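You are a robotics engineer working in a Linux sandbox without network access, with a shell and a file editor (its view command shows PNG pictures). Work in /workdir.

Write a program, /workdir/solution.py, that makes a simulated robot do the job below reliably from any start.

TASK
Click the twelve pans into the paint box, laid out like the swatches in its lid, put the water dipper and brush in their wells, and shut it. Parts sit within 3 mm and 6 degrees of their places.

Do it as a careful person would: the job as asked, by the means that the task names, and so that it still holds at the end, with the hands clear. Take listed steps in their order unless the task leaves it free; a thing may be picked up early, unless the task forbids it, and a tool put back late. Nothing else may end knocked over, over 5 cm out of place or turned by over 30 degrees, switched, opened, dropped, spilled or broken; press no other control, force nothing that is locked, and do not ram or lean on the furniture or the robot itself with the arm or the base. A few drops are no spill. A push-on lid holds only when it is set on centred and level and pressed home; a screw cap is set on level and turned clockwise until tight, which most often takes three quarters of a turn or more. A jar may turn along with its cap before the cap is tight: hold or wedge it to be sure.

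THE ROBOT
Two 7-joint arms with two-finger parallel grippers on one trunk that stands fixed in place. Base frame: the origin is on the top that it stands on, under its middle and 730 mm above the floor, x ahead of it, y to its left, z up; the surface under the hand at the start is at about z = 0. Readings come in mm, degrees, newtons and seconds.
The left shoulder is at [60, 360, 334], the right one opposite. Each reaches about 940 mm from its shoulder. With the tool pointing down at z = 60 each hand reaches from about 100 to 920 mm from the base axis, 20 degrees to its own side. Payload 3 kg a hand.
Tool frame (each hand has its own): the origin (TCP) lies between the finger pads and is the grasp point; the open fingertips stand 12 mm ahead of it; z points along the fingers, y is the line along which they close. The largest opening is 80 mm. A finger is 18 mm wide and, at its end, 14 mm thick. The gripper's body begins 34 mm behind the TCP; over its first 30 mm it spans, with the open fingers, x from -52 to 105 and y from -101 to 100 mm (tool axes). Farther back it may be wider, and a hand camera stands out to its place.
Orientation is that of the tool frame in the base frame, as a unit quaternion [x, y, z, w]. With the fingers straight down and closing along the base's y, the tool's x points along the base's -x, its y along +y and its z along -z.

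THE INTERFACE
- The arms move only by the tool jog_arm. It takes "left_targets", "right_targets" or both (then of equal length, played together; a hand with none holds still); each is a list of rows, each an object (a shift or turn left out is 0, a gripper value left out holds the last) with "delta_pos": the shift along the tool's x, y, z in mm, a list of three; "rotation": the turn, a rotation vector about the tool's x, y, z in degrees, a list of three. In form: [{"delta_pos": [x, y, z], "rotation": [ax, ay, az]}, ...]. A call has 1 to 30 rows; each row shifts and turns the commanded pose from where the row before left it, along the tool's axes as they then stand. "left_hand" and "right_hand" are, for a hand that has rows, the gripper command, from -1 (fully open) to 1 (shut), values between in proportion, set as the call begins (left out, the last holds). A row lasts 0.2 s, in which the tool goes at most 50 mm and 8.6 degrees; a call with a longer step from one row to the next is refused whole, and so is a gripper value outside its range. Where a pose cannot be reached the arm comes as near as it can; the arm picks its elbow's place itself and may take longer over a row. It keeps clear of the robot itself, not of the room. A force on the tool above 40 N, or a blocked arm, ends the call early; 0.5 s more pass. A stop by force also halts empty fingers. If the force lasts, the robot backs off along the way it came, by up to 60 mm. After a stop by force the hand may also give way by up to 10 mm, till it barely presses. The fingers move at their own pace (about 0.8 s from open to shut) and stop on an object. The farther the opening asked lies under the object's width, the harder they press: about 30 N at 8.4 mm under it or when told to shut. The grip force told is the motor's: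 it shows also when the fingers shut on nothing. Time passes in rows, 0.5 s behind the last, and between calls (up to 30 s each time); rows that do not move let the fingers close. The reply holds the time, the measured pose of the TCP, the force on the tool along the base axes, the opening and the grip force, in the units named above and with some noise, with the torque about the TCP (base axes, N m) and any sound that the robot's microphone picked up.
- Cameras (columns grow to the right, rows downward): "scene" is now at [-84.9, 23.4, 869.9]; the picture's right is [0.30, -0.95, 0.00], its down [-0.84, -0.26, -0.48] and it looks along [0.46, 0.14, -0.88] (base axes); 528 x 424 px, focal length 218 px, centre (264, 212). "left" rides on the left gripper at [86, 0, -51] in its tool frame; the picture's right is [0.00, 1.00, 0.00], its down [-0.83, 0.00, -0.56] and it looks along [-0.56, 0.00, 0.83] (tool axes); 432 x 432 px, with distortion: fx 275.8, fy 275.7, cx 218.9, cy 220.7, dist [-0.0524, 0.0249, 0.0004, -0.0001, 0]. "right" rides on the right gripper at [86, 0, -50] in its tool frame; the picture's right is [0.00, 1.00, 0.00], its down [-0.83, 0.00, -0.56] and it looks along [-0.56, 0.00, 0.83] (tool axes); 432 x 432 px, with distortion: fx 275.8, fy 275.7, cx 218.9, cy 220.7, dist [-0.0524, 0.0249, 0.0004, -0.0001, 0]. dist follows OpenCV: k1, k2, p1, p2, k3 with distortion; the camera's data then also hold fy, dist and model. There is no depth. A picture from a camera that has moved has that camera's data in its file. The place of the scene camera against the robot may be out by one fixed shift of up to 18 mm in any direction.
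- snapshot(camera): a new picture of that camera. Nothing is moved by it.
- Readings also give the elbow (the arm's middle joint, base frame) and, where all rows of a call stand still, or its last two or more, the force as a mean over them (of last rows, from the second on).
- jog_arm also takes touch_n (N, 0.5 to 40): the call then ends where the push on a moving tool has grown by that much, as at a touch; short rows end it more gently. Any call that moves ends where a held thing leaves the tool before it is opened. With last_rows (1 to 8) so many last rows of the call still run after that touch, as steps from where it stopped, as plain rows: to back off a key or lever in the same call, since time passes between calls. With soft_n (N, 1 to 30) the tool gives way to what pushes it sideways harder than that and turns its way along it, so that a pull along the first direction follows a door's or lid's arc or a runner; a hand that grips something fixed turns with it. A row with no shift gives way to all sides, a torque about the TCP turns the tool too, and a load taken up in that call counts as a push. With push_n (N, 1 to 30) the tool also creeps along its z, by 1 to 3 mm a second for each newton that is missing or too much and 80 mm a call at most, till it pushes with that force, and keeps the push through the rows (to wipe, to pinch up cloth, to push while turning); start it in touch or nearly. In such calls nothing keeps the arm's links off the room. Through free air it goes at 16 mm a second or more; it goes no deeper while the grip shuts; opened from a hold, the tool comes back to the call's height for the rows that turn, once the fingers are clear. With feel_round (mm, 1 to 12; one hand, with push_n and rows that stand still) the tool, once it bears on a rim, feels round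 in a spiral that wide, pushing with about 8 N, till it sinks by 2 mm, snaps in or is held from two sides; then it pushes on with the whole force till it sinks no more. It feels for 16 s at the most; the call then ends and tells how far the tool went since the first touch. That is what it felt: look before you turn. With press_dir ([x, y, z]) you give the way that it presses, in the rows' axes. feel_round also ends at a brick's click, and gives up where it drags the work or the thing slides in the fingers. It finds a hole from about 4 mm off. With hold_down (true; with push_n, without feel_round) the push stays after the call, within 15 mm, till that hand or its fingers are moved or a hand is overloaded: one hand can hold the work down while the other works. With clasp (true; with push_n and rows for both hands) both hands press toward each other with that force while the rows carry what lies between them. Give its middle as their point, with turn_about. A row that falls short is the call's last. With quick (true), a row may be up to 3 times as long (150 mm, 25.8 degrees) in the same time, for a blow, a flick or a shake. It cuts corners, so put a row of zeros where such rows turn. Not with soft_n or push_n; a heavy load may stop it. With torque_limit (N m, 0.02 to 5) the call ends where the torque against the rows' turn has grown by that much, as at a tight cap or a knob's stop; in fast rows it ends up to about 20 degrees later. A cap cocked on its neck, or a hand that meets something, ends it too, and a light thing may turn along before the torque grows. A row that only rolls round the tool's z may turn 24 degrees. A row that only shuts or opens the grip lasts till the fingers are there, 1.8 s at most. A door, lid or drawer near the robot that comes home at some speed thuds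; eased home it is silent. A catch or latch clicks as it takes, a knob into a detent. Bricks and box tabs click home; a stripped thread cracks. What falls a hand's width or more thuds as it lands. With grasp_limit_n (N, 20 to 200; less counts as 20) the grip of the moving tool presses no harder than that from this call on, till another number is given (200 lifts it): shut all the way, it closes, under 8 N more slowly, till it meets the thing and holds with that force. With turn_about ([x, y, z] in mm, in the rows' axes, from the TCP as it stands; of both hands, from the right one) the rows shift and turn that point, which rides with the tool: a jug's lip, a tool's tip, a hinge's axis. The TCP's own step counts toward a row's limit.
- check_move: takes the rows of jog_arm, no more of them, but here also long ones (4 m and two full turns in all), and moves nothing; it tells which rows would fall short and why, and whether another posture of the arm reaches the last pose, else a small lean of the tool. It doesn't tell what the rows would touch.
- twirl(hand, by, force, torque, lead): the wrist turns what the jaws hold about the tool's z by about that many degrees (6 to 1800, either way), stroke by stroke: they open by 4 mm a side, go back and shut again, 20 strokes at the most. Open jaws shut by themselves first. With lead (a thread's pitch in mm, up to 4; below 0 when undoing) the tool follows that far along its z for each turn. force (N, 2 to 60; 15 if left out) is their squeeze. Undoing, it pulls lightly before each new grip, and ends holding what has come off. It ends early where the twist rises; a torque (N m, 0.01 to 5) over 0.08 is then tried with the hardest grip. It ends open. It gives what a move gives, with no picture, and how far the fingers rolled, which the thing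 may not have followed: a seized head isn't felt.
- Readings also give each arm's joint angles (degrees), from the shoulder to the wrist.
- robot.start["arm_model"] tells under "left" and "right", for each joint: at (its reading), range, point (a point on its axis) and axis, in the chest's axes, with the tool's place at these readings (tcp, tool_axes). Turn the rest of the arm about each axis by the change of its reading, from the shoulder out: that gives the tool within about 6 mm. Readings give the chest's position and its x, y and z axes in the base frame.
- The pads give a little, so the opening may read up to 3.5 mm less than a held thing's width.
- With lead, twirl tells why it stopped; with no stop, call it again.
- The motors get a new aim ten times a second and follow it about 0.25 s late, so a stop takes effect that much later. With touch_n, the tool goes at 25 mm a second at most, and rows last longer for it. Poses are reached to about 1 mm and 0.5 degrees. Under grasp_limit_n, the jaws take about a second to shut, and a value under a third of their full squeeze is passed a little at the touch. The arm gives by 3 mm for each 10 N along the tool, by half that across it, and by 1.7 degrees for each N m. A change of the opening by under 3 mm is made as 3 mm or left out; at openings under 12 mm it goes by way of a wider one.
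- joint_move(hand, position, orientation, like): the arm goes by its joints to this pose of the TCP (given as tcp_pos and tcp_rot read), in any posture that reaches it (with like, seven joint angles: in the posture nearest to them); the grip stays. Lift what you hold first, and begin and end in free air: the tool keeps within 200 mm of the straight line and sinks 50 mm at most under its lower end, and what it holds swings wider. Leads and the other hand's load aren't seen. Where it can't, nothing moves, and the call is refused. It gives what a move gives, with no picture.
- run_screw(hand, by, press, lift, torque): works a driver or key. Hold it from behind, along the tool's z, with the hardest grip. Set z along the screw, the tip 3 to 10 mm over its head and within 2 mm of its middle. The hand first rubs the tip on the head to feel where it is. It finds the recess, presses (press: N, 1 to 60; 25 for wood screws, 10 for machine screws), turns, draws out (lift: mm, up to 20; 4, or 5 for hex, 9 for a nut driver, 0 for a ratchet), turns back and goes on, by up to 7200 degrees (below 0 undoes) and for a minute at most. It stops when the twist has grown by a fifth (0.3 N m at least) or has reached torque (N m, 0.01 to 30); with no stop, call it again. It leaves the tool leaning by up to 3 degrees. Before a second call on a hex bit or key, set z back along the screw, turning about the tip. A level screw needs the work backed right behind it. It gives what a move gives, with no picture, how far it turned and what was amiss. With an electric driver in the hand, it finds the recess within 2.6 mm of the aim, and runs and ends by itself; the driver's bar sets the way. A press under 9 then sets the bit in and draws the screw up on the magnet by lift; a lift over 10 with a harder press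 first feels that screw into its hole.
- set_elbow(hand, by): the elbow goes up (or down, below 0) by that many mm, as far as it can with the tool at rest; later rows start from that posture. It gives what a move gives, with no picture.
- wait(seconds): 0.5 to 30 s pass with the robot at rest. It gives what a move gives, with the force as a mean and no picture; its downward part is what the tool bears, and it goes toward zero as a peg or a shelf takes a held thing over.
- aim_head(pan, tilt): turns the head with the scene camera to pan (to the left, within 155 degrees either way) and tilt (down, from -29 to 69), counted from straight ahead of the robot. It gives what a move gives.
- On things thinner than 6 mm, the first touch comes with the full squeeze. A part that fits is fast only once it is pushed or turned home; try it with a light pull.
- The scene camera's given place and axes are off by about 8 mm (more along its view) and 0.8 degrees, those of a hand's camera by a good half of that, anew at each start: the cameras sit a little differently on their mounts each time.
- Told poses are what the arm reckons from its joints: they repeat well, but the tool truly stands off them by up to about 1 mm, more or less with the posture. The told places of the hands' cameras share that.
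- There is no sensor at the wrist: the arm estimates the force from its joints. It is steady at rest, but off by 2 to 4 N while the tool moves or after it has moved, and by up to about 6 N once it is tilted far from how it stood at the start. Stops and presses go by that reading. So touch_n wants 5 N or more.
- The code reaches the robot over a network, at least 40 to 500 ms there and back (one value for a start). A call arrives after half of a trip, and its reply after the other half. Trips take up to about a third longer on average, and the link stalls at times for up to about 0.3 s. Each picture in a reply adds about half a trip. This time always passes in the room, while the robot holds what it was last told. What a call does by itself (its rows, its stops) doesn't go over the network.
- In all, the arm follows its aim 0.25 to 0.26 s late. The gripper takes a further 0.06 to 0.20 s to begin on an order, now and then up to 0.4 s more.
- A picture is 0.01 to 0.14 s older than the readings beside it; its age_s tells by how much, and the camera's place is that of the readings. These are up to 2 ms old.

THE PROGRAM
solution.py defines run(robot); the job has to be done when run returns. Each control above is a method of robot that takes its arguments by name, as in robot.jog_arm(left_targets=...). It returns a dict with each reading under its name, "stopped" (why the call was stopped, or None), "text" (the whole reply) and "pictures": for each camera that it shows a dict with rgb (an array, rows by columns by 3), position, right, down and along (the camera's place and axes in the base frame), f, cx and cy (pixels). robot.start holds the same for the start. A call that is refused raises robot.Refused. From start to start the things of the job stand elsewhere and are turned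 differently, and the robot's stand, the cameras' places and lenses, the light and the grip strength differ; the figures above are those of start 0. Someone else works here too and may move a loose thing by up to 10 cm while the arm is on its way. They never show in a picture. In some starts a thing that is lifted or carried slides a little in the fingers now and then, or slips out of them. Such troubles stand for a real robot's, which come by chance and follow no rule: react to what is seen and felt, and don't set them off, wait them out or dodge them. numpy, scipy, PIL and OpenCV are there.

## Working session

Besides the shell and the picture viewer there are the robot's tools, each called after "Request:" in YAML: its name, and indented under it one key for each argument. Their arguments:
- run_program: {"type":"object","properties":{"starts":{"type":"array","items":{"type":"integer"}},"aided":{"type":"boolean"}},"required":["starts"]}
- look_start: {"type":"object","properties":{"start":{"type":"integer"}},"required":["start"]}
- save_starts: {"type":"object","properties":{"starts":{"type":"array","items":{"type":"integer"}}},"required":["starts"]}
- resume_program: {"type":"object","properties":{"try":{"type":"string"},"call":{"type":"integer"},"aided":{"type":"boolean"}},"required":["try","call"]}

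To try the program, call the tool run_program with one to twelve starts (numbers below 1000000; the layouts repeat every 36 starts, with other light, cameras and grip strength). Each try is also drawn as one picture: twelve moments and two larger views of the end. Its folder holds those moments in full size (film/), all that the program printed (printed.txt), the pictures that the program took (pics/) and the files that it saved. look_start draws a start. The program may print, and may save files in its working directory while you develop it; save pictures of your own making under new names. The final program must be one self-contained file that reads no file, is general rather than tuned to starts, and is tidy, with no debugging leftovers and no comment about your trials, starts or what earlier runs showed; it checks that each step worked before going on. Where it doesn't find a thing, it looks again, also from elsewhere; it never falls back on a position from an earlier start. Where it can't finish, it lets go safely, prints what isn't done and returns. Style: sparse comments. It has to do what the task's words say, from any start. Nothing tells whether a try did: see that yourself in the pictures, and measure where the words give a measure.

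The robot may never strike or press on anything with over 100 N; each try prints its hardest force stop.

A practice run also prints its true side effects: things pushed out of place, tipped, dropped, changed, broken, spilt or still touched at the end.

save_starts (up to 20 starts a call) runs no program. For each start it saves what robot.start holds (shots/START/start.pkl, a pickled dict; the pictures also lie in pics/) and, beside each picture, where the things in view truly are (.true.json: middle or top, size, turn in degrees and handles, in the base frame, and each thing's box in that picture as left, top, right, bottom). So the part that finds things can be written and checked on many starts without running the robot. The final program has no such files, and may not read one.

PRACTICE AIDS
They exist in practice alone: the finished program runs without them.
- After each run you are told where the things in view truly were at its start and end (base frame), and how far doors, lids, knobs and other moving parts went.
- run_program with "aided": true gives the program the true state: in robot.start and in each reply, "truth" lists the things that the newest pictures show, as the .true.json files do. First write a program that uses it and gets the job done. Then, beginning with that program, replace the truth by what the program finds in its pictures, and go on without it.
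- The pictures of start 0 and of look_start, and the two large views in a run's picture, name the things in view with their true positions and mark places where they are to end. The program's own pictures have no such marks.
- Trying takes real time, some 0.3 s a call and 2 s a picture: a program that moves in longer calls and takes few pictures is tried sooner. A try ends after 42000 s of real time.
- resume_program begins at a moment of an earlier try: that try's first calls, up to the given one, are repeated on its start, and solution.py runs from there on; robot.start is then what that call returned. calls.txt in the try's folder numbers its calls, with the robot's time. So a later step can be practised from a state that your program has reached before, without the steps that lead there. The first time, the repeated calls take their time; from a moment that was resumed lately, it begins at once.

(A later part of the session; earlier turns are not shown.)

View /workdir/v/a.png

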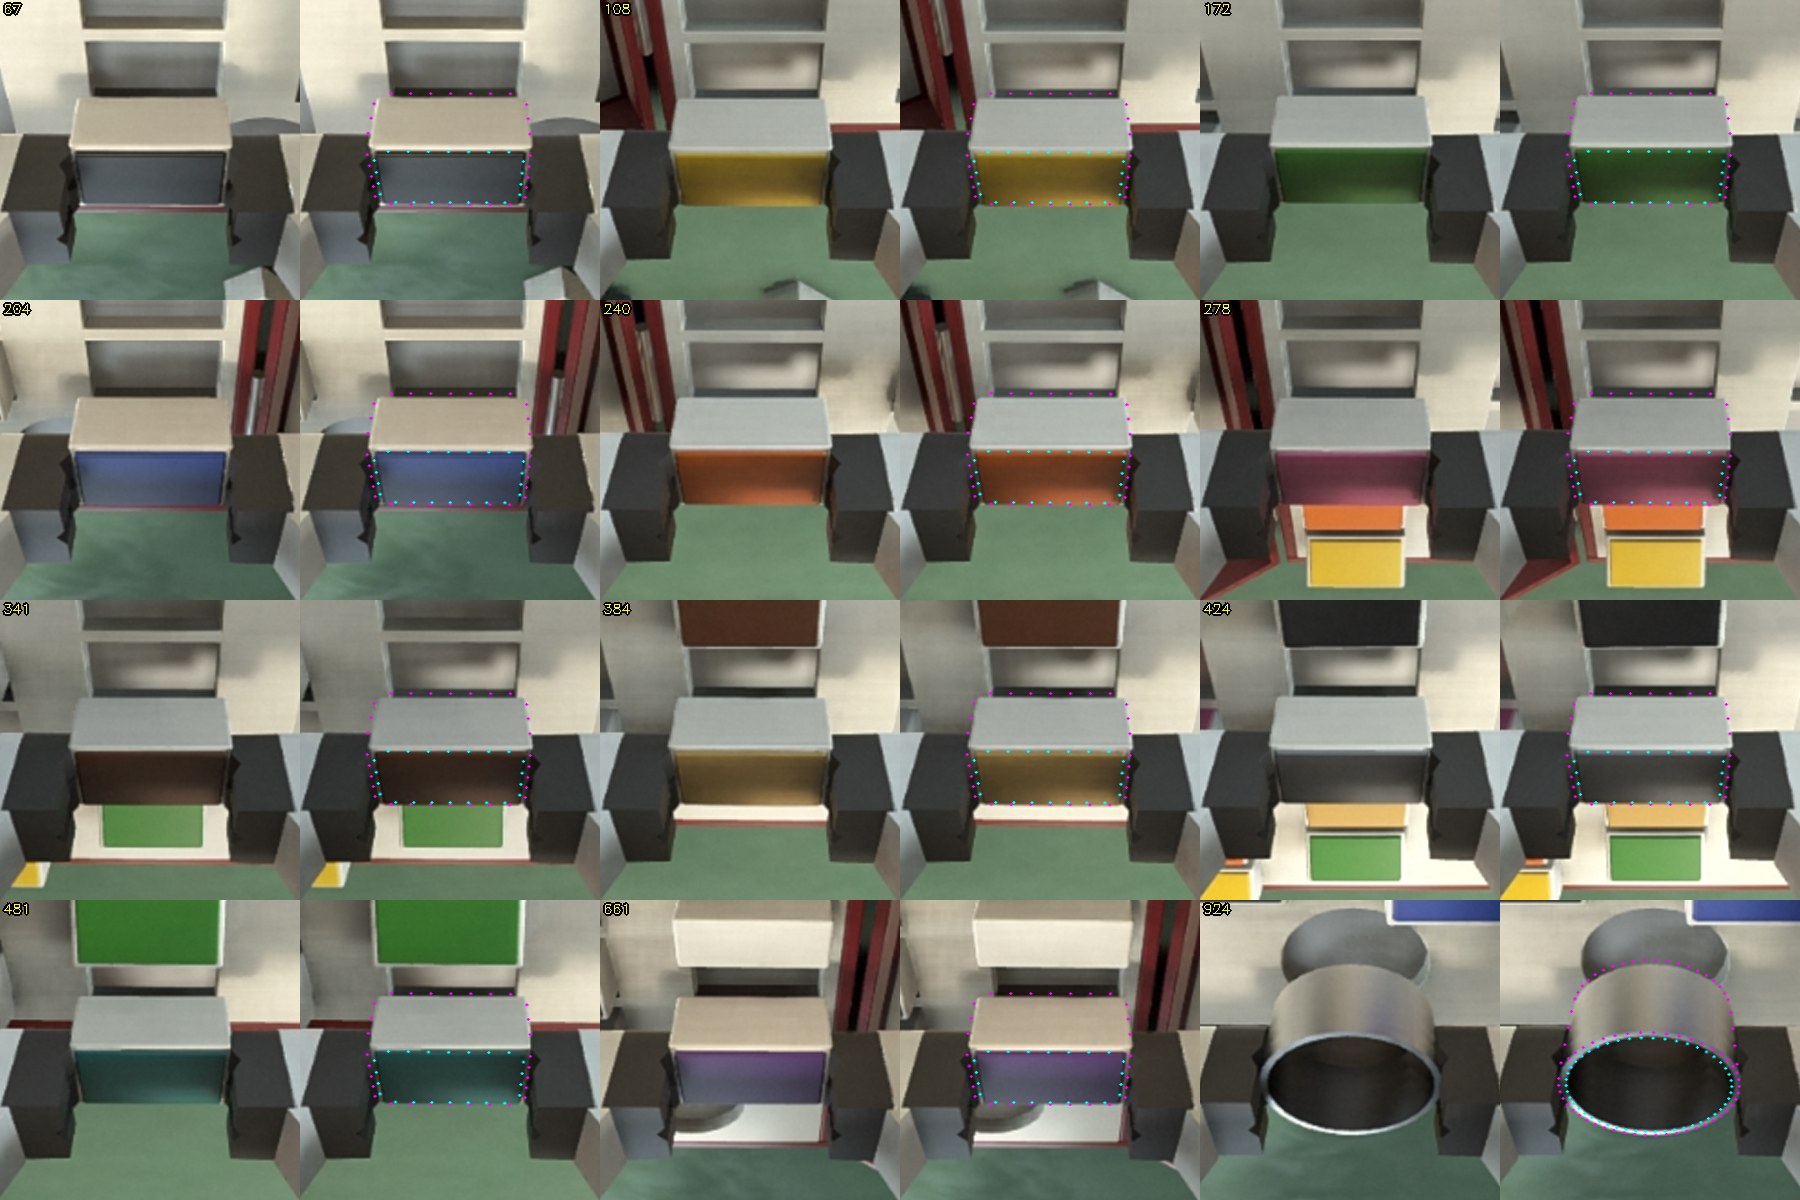

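```bash
cd /workdir && wc -l src/*.py dev/*.py && cat src/a_geometry.py src/b_arm.py
```

```text
  202 src/a_geometry.py
  286 src/b_arm.py
  281 src/c_vision.py
  239 src/d_parts.py
  234 src/e_scene.py
  396 src/f_job.py
   61 dev/base.py
   12 dev/cam.py
   45 dev/collect.py
   64 dev/geo.py
   33 dev/hook.py
    8 dev/lg.py
   40 dev/off.py
   31 dev/plan_all.py
   15 dev/sheet.py
 1947 total
"""Fill the paint box like the swatches in its lid, stow the dipper and the brush, and shut it.

The left arm does the work, guided by its hand camera. Lengths are in mm, angles in degrees.
The box frame lies in the middle of the deck: x toward the dipper's well, y toward the hinge.
"""
import collections
import itertools

import cv2
import numpy as np
from scipy.optimize import linear_sum_assignment
from scipy.spatial.transform import Rotation

EX, EY, EZ = np.eye(3)
DOWN = np.diag([-1.0, 1.0, -1.0])
TIP = 12.3

BOX_HALF = np.array([100.0, 67.5])
BOX_HEIGHT = 14.0
DECK_HALF = np.array([95.9, 63.5])
WELLS = [np.array([-78.0 + 23.5 * i, y]) for y in (44.0, -6.0) for i in range(6)]
WELL_HALF = np.array([10.1, 15.6])
WELL_DEPTH = 5.0
DIPPER_WELL, DIPPER_WELL_RADIUS = np.array([73.0, 22.0]), 17.55
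GROOVE, GROOVE_HALF = np.array([0.0, -49.0]), np.array([76.8, 6.6])
HINGE_Y, LID_LENGTH, LID_DEPTH, LID_OPEN = 68.5, 136.0, 16.5, 150.0
LID_CAGE = 46.0
SWATCHES = np.array([(x, 93.5 if y > 0 else 46.5, -14.0) for x, y in WELLS])
BOARD_HALF, BOARD_HEIGHT = np.array([380.0, 165.0]), 8.0
AREA = np.array([(-20.0, -190.0), (1020.0, 424.0)])


class Trouble(Exception):
    """A step did not work out."""


class Dropped(Trouble):
    """The held part left the fingers."""


# Geometry

def norm(v):
    return np.linalg.norm(v, axis=-1)


def unit(v):
    v = np.asarray(v, float)
    return v / np.maximum(norm(v), 1e-12)[..., None]


def dot(a, b):
    return (a * b).sum(-1)


def angle_between(a, b):
    return np.degrees(np.arccos(np.clip(dot(unit(a), unit(b)), -1, 1)))


def turn(axis, degrees):
    vectors = np.asarray(degrees, float)[..., None] * unit(axis)
    return Rotation.from_rotvec(vectors, degrees=True).as_matrix()


def swing(a, b, share=1.0):
    """The shortest rotation from direction a to b, or a share of it."""
    return turn(np.cross(a, b), share * angle_between(a, b))


def rotvec(R):
    return Rotation.from_matrix(R).as_rotvec(degrees=True)


def pose(R=np.eye(3), p=(0.0, 0.0, 0.0)):
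    R, p = np.asarray(R, float), np.asarray(p, float)
    T = np.zeros(np.broadcast_shapes(R.shape[:-2], p.shape[:-1]) + (4, 4))
    T[..., :3, :3], T[..., :3, 3], T[..., 3, 3] = R, p, 1.0
    return T


def twist(v):
    return pose(Rotation.from_rotvec(v[3:], degrees=True).as_matrix(), v[:3])


def untwist(T):
    return np.r_[T[:3, 3], rotvec(T[:3, :3])]


def inv(T):
    return np.linalg.inv(T)


def apply(T, points):
    return np.asarray(points, float) @ T[:3, :3].T + T[:3, 3]


def shifted(T, by):
    return pose(T[..., :3, :3], T[..., :3, 3] + by)


def backed(T, by):
    return shifted(T, -by * T[..., :3, 2])


def grid(*axes):
    return np.array(list(itertools.product(*axes)), float)


def block(low, high, T=np.eye(4)):
    """An oriented box as five rows: three axes, centre, half sizes."""
    low, high = np.array(low, float), np.array(high, float)
    return np.vstack([T[:3, :3].T, apply(T, (low + high) / 2), np.abs(high - low) / 2])


def placed(blocks, T):
    """Blocks (n, 5, 3) carried to poses (..., 4, 4), as (..., n, 5, 3)."""
    blocks = np.asarray(blocks)
    out = blocks @ np.swapaxes(T[..., None, :3, :3], -1, -2)
    out[..., 3, :] += T[..., None, :3, 3]
    out[..., 4, :] = blocks[..., 4, :]
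    return out


def corners(b):
    return b[3] + (grid((-1, 1), (-1, 1), (-1, 1)) * b[4]) @ b[:3]


def distance_to(points, blocks):
    """Distances (..., n) from points to blocks."""
    local = np.einsum('...nk,njk->...nj', points[..., None, :] - blocks[:, 3], blocks[:, :3])
    return norm(np.maximum(np.abs(local) - blocks[:, 4], 0))


def clearance(bodies, obstacles, far=30.0):
    """The least gap, by separating axes, between each body (n, k, 5, 3) and the obstacles."""
    rough = distance_to(bodies[:, :, 3], obstacles) - norm(bodies[:, :, 4])[..., None]
    n, k, m = np.nonzero(rough < far)
    a, b = bodies[n, k], obstacles[m]
    crossed = np.cross(a[:, :3, None], b[:, None, :3]).reshape(-1, 9, 3) + 1e-6 * EZ
    axes = np.concatenate([a[:, :3], b[:, :3], unit(crossed)], axis=1)
    gap = np.abs(dot(axes, (a[:, 3] - b[:, 3])[:, None]))
    for side in (a, b):
        gap -= dot(np.abs(axes @ np.swapaxes(side[:, :3], 1, 2)), side[:, None, 4])
    least = np.full(len(bodies), far)
    np.minimum.at(least, n, gap.max(1))
    return least


def hidden(eye, points, blocks, margin=0.0):
    """Whether the blocks stand between the eye and each point."""
    if len(blocks) == 0:
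        return np.zeros(points.shape[:-1], bool)
    blocks = np.asarray(blocks)
    start = np.einsum('nk,njk->nj', eye - blocks[:, 3], blocks[:, :3])
    way = np.einsum('...k,njk->...nj', points - eye, blocks[:, :3]) + 1e-9
    reach = (blocks[:, 4] + margin) / np.abs(way)
    enter, leave = (-start / way - reach).max(-1), (-start / way + reach).min(-1)
    return ((enter < leave) & (enter < 1) & (leave > 0)).any(-1)


def finger_blocks(opening):
    pieces = ((9.0, 0.0, 14.0, -5.0, TIP), (10.0, 0.0, 21.0, -17.0, -5.0),
              (10.5, 6.0, 27.0, -36.0, -17.0))
    return np.array([block((-x, s * (opening / 2 + y0), z0), (x, s * (opening / 2 + y1), z1))
                     for s in (-1, 1) for x, y0, y1, z0, z1 in pieces])


HAND = np.array([
    block((-23, -104, -135), (23, 104, -32.5)),
    block((-54, -20, -84), (0, 20, -40)),
    block((68, -18, -76), (108, 18, -36)),
    block((20, -10, -94), (70, 10, -54)),
    block((-46, -46, -290), (46, 46, -98)),
    block((-24, 40, -158), (24, 104, -108))])

ROBOT_FEET = np.array([
    block((-50, -36, 0), (50, 36, 58)),
    block((-36, -50, 0), (36, 50, 58)),
    block((-110, -24, 58), (77, 24, 108)),
    block((-90, -20, 108), (18, 20, 900)),
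    block((-95, 270, 0), (135, 450, 30)),
    block((-60, 295, 30), (125, 425, 260))])


def hand_blocks(opening):
    return np.concatenate([finger_blocks(opening), HAND])


def lid_frame(box, angle):
    """x as in the box, y from the hinge to the latch, z out of the lid's inside."""
    return box @ pose(turn(EX, 180 - angle), (0, HINGE_Y, 0))


def base_block(box):
    return block((*-BOX_HALF, -BOX_HEIGHT), (*BOX_HALF, 0), box)


def lid_block(box, angle=LID_OPEN):
    return block((-BOX_HALF[0], 0, -LID_DEPTH), (BOX_HALF[0], LID_LENGTH + 4, 0),
                 lid_frame(box, angle))


# The arm

class Kinematics:
    """The left arm's model, for many postures at once."""

    REST = np.array([0.0, 10.0, 0.0, 120.0, 0.0, 55.0, -45.0])
    STIFFNESS = np.array([0.1, 0.1, 1.0, 0.1, 0.6, 0.2, 0.05])
    SEEDS = np.array([REST, (-50, 10, 15, 120, 60, 55, -45), (30, 10, -30, 120, -60, 55, -45),
                      (15, 18, 0, 160, 140, 5, -45), (-15, 18, 0, 160, -140, 5, -45)])
    STRAIGHTEST_ELBOW = 38.0

    def __init__(self, start):
        model = start['arm_model']['left']
        chest = pose(np.array(start['chest axes']).T, start['chest position'])
        self.zero = np.array(model['at'])
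        self.points = apply(chest, model['point'])
        self.axes = unit(np.array(model['axis']) @ chest[:3, :3].T)
        self.tool = chest @ pose(np.array(model['tool_axes']).T, model['tcp'])
        self.low, self.high = (np.array(model['range']) + [4, -4]).T
        self.low[3] = self.STRAIGHTEST_ELBOW
        self.shoulder = self.points[1]

    def forward(self, q):
        """Tool poses, joint points and joint axes."""
        T, points, axes = np.eye(4)[None], [], []
        for i, (point, axis) in enumerate(zip(self.points, self.axes)):
            R = turn(axis, q[:, i] - self.zero[i])
            T = T @ pose(R, point - R @ point)
            points.append(T[:, :3, :3] @ point + T[:, :3, 3])
            axes.append(T[:, :3, :3] @ axis)
        return T @ self.tool, np.stack(points, 1), np.stack(axes, 1)

    def solve(self, goals, seeds, relax=0.25, rounds=40):
        """Postures for the goals, starting from the seeds, and whether they reach them."""
        q = np.array(np.broadcast_to(seeds, (len(goals), 7)))
        for i in range(rounds + 1):
            T, points, axes = self.forward(q)
            miss = goals[:, :3, 3] - T[:, :3, 3]
            skew = rotvec(goals[:, :3, :3] @ np.swapaxes(T[:, :3, :3], 1, 2))
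            if i == rounds:
                return q, (norm(miss) < 0.4) & (norm(skew) < 0.3)
            Jt = np.concatenate([np.cross(axes, T[:, None, :3, 3] - points) / 300, axes], axis=2)
            J = np.swapaxes(Jt, 1, 2)
            drift = (relax if i < rounds - 12 else 0) * self.STIFFNESS * (self.REST - q)
            error = np.c_[np.degrees(miss / 300), skew] - dot(J, drift[:, None])
            step = drift + (Jt @ np.linalg.solve(J @ Jt + 1e-3 * np.eye(6), error[..., None]))[..., 0]
            step /= np.maximum(np.abs(step).max(1, keepdims=True) / 25, 1)
            q = q + step
            if i < rounds - 30:
                q[:, 6] += dot(skew, axes[:, 6]) - dot(step, dot(axes, axes[:, 6:]))
                q[:, 6] = (q[:, 6] - self.REST[6] + 180) % 360 - 180 + self.REST[6]
            q = np.clip(q, self.low, self.high)

    def seeds(self, goals):
        """Starting postures (n, k, 7) with the arm facing each goal."""
        out = goals[:, :3, 3] - self.shoulder
        ahead = self.points[6] - self.shoulder
        swung = np.degrees(np.arctan2(out[:, 1], out[:, 0]) - np.arctan2(ahead[1], ahead[0]))
        q = np.tile(self.SEEDS, (len(goals), 1, 1))
        q[:, :, 0] += (self.zero[0] + swung * self.axes[0, 2])[:, None]
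        return q

    def strain(self, q):
        room = np.minimum(q - self.low, self.high - q)
        return (self.STIFFNESS * ((q - self.REST) / 45) ** 2 + 3 * np.exp(-room / 5)).sum(-1)

    def links(self, q):
        """Blocks (n, k, 5, 3) along the forearm."""
        _, points, axes = self.forward(q)
        frame = np.stack([axes[:, 4], axes[:, 5], np.cross(axes[:, 4], axes[:, 5])], 1)
        out = np.zeros((len(q), 4, 5, 3))
        for k, share in enumerate((0.0, 0.33, 0.67, 1.0)):
            out[:, k, :3] = frame
            out[:, k, 3] = points[:, 3] + share * (points[:, 4] - points[:, 3])
            out[:, k, 4] = (55, 70, 55)
        return out


class Arm:
    """Moves the left arm and keeps track of its commanded pose."""

    def __init__(self, robot, obstacles):
        self.robot, self.obstacles = robot, obstacles
        self.model = Kinematics(robot.start)
        self.reading = robot.start
        self.command = self.tool
        self.load = None
        self.sounds = ''

    @property
    def tool(self):
        R = Rotation.from_quat(self.reading['left_tcp_rot']).as_matrix()
        return pose(R, self.reading['left_tcp_pos'])

    @property
    def joints(self):
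        return np.array(self.reading['left_joint angles'])

    @property
    def opening(self):
        return self.reading['left_opening']

    @property
    def force(self):
        return np.array(self.reading['left_wrist_force'])

    def body(self, opening=None):
        hand = hand_blocks(self.opening if opening is None else opening)
        return hand if self.load is None else np.concatenate([hand, self.load[None]])

    def take_reply(self, reply):
        self.reading = reply
        self.sounds += ''.join(s for s in reply['text'].splitlines() if s.startswith('heard'))
        if reply['stopped'] or 'out of reach' in reply['text']:
            self.command = self.tool
        if self.load is not None and (self.opening < 6 or 'left the' in (reply['stopped'] or '')):
            self.load = None
            raise Dropped('the part slipped out of the fingers')

    def rows(self, goals, step):
        out, at = [], self.command
        for goal in goals:
            shift, spin = goal[:3, 3] - at[:3, 3], rotvec(at[:3, :3].T @ goal[:3, :3])
            n = int(max(1, np.ceil(norm(shift) / step), np.ceil(norm(spin) / 8)))
            for i in range(n):
                R = at[:3, :3] @ turn(spin, norm(spin) * i / n)
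                out.append({'delta_pos': (shift @ R / n).tolist(), 'rotation': (spin / n).tolist()})
            at = goal
        return out

    def move(self, *goals, step=35.0, opening=None, **options):
        """Go straight through the goals; False if the arm was stopped or fell short."""
        rows = self.rows(goals, step)
        if opening is not None:
            options['left_hand'] = float(np.clip(1 - opening / 40, -1, 1))
        for i in range(0, len(rows), 30):
            reply = self.robot.jog_arm(left_targets=rows[i:i + 30], **options)
            self.command = goals[-1]
            self.take_reply(reply)
            if reply['stopped'] or 'out of reach' in reply['text']:
                return False
        return True

    def in_reach(self, *goals):
        rows = self.rows(goals, 35.0)[:30]
        return 'fall short' not in self.robot.check_move(left_targets=rows)['text']

    def grip(self, opening):
        self.move(self.command, self.command, opening=opening)
        for _ in range(3):
            if abs(self.opening - opening) < 1.5 or self.reading['left_gripper_force'] > 10:
                break
            self.move(self.command, self.command)

    def settle(self, goal, within, tries=5):
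        """Bring the tool over the goal; a small hop breaks the joints' dead band."""
        for _ in range(tries):
            miss = goal[:3, 3] - self.tool[:3, 3]
            if norm((miss @ goal[:3, :3])[:2]) < within and norm(miss) < 1.0:
                break
            aim = pose(goal[:3, :3], self.command[:3, 3] + miss * (0.5 if norm(miss) < 1.2 else 0.9))
            self.move(backed(aim, 2.5), aim)

    def gaps(self, q, body, obstacles):
        tools = self.model.forward(q)[0]
        return np.minimum(clearance(placed(body, tools), np.concatenate([obstacles, ROBOT_FEET])),
                          clearance(self.model.links(q), np.concatenate([obstacles, ROBOT_FEET[:4]])))

    def choices(self, paths, costs, body, obstacles, margin):
        """Yield (index, first posture) for tool paths (n, k, 4, 4) that are free and in reach."""
        costs, model = np.asarray(costs, float), self.model
        wrist = backed(paths, 207)[..., :3, 3] - model.shoulder
        along = dot(wrist, paths[..., :3, 2])
        stretch = np.hypot(along, np.sqrt(np.maximum(dot(wrist, wrist) - along ** 2, 0)) - 88)
        order = np.argsort(costs, kind='stable')
        order = order[(stretch[order] < 716).all(1)]
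        solid = np.concatenate([obstacles, ROBOT_FEET])
        body = np.broadcast_to(body, (len(paths),) + body.shape[-3:])
        for many in np.array_split(order, len(order) // 400 + 1):
            for k in reversed(range(paths.shape[1])):
                many = many[clearance(placed(body[many], paths[many, k]), solid, margin + 1) > margin]
            for i in range(0, len(many), 24):
                seeds = model.seeds(paths[many[i:i + 24], -1])
                index = np.repeat(many[i:i + 24], seeds.shape[1])
                q, good = model.solve(paths[index, -1], seeds.reshape(-1, 7))
                strain = model.strain(q)
                good &= self.gaps(q, body[index], obstacles) > margin - 0.5
                for k in reversed(range(paths.shape[1] - 1)):
                    q, reached = model.solve(paths[index, k], q, 0, 10)
                    good &= reached
                    strain = np.maximum(strain, model.strain(q))
                total = costs[index] + strain + np.abs(q - self.joints).max(1) / 60
                told = set()
                for j in np.argsort(total):
                    if good[j] and index[j] not in told:
                        told.add(index[j])
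                        yield index[j], q[j]

    def route(self, goal, posture):
        """The lowest free way: up from here, over by the joints, down to the goal."""
        body, obstacles = self.body(), self.obstacles()
        ends, postures = np.array([self.command, goal]), np.array([self.joints, posture])
        share = np.linspace(0, 1, 40)[:, None]
        best = None
        for height in (0, 75, 105, 140, 190, 260):
            lifted = ends.copy()
            for T in lifted:
                rise = max(height - T[2, 3], 0)
                T[:3, 3] += rise * EZ - min(rise, 40) * T[:3, 2] * (1, 1, 0)
            q, good = self.model.solve(lifted, postures, 0, 20)
            if not good.all() and height:
                continue
            gap = self.gaps(q[0] + share * (q[1] - q[0]), body, obstacles).min()
            if best is None or gap > best[0] + 1:
                best = gap, lifted, q[1]
            if gap > 18:
                break
        return best

    def travel(self, goal, posture):
        """Go through free air to the goal; False if there is no way."""
        gap, (here, there), q = self.route(goal, posture)
        if gap < 1:
            return False
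        if norm(here[:3, 3] - self.command[:3, 3]) > 1:
            self.move(here)
        near = np.abs(q - self.joints).max() < 14
        if not (near and self.move(there)):
            try:
                reply = self.robot.joint_move(
                    hand='left', position=there[:3, 3].tolist(), like=q.tolist(),
                    orientation=Rotation.from_matrix(there[:3, :3]).as_quat().tolist())
            except self.robot.Refused:
                return False
            self.command = there
            self.take_reply(reply)
            if reply['stopped']:
                return False
        if norm(there[:3, 3] - goal[:3, 3]) > 1:
            self.move(goal)
        if norm(self.tool[:3, 3] - self.command[:3, 3]) > 4:
            self.command = self.tool
        return norm(self.tool[:3, 3] - goal[:3, 3]) < 6

    def begin_any(self, paths, costs, body, obstacles, margin, prepare=None):
        """Go to the first pose of the cheapest path that can be followed, and tell its index."""
        for index, posture in itertools.islice(self.choices(paths, costs, body, obstacles, margin), 12):
            if prepare:
                prepare(index)
            first, *rest = paths[index]
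            if self.travel(first, posture) and (not rest or self.in_reach(*rest)):
                return index
        return None

    def touch(self, way, depth, step=1.0):
        """Feel along a direction; True if something was met."""
        return not self.move(shifted(self.command, way * depth), step=step, touch_n=6)

    def press(self, way, sound, limit):
        """From a touch, press in steps till the sound comes, and give way to sideways force."""
        resting, start = self.force, self.command
        for _ in range(14):
            force = self.force - resting
            push = -dot(force, way)
            note('  press', force, self.force, self.tool[:3, 3], self.sounds)  #D
            if sound in self.sounds or push > limit - 2 or norm(self.force) > 36:
                break
            deeper = np.clip((limit - push) / 6, 1.0, 3.0)
            if not self.move(shifted(self.command, way * deeper + 0.15 * (force + push * way)), step=1.5):
                break
        self.move(start, step=5)


def park_right_arm(robot):
    """Lift the idle hand and draw it back over its own foot."""
    start = robot.start
    R = Rotation.from_quat(start['right_tcp_rot']).as_matrix()
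    x, y, z = start['right_tcp_pos']
    rows = []
    for shift in np.diff([(x, y, z), (x - 30, y - 30, 460), (380, -440, 520)], axis=0):
        n = int(norm(shift) // 45) + 1
        rows += [{'delta_pos': (shift @ R / n).tolist()}] * n
    for i in range(0, len(rows), 30):
        robot.jog_arm(right_targets=rows[i:i + 30])
```

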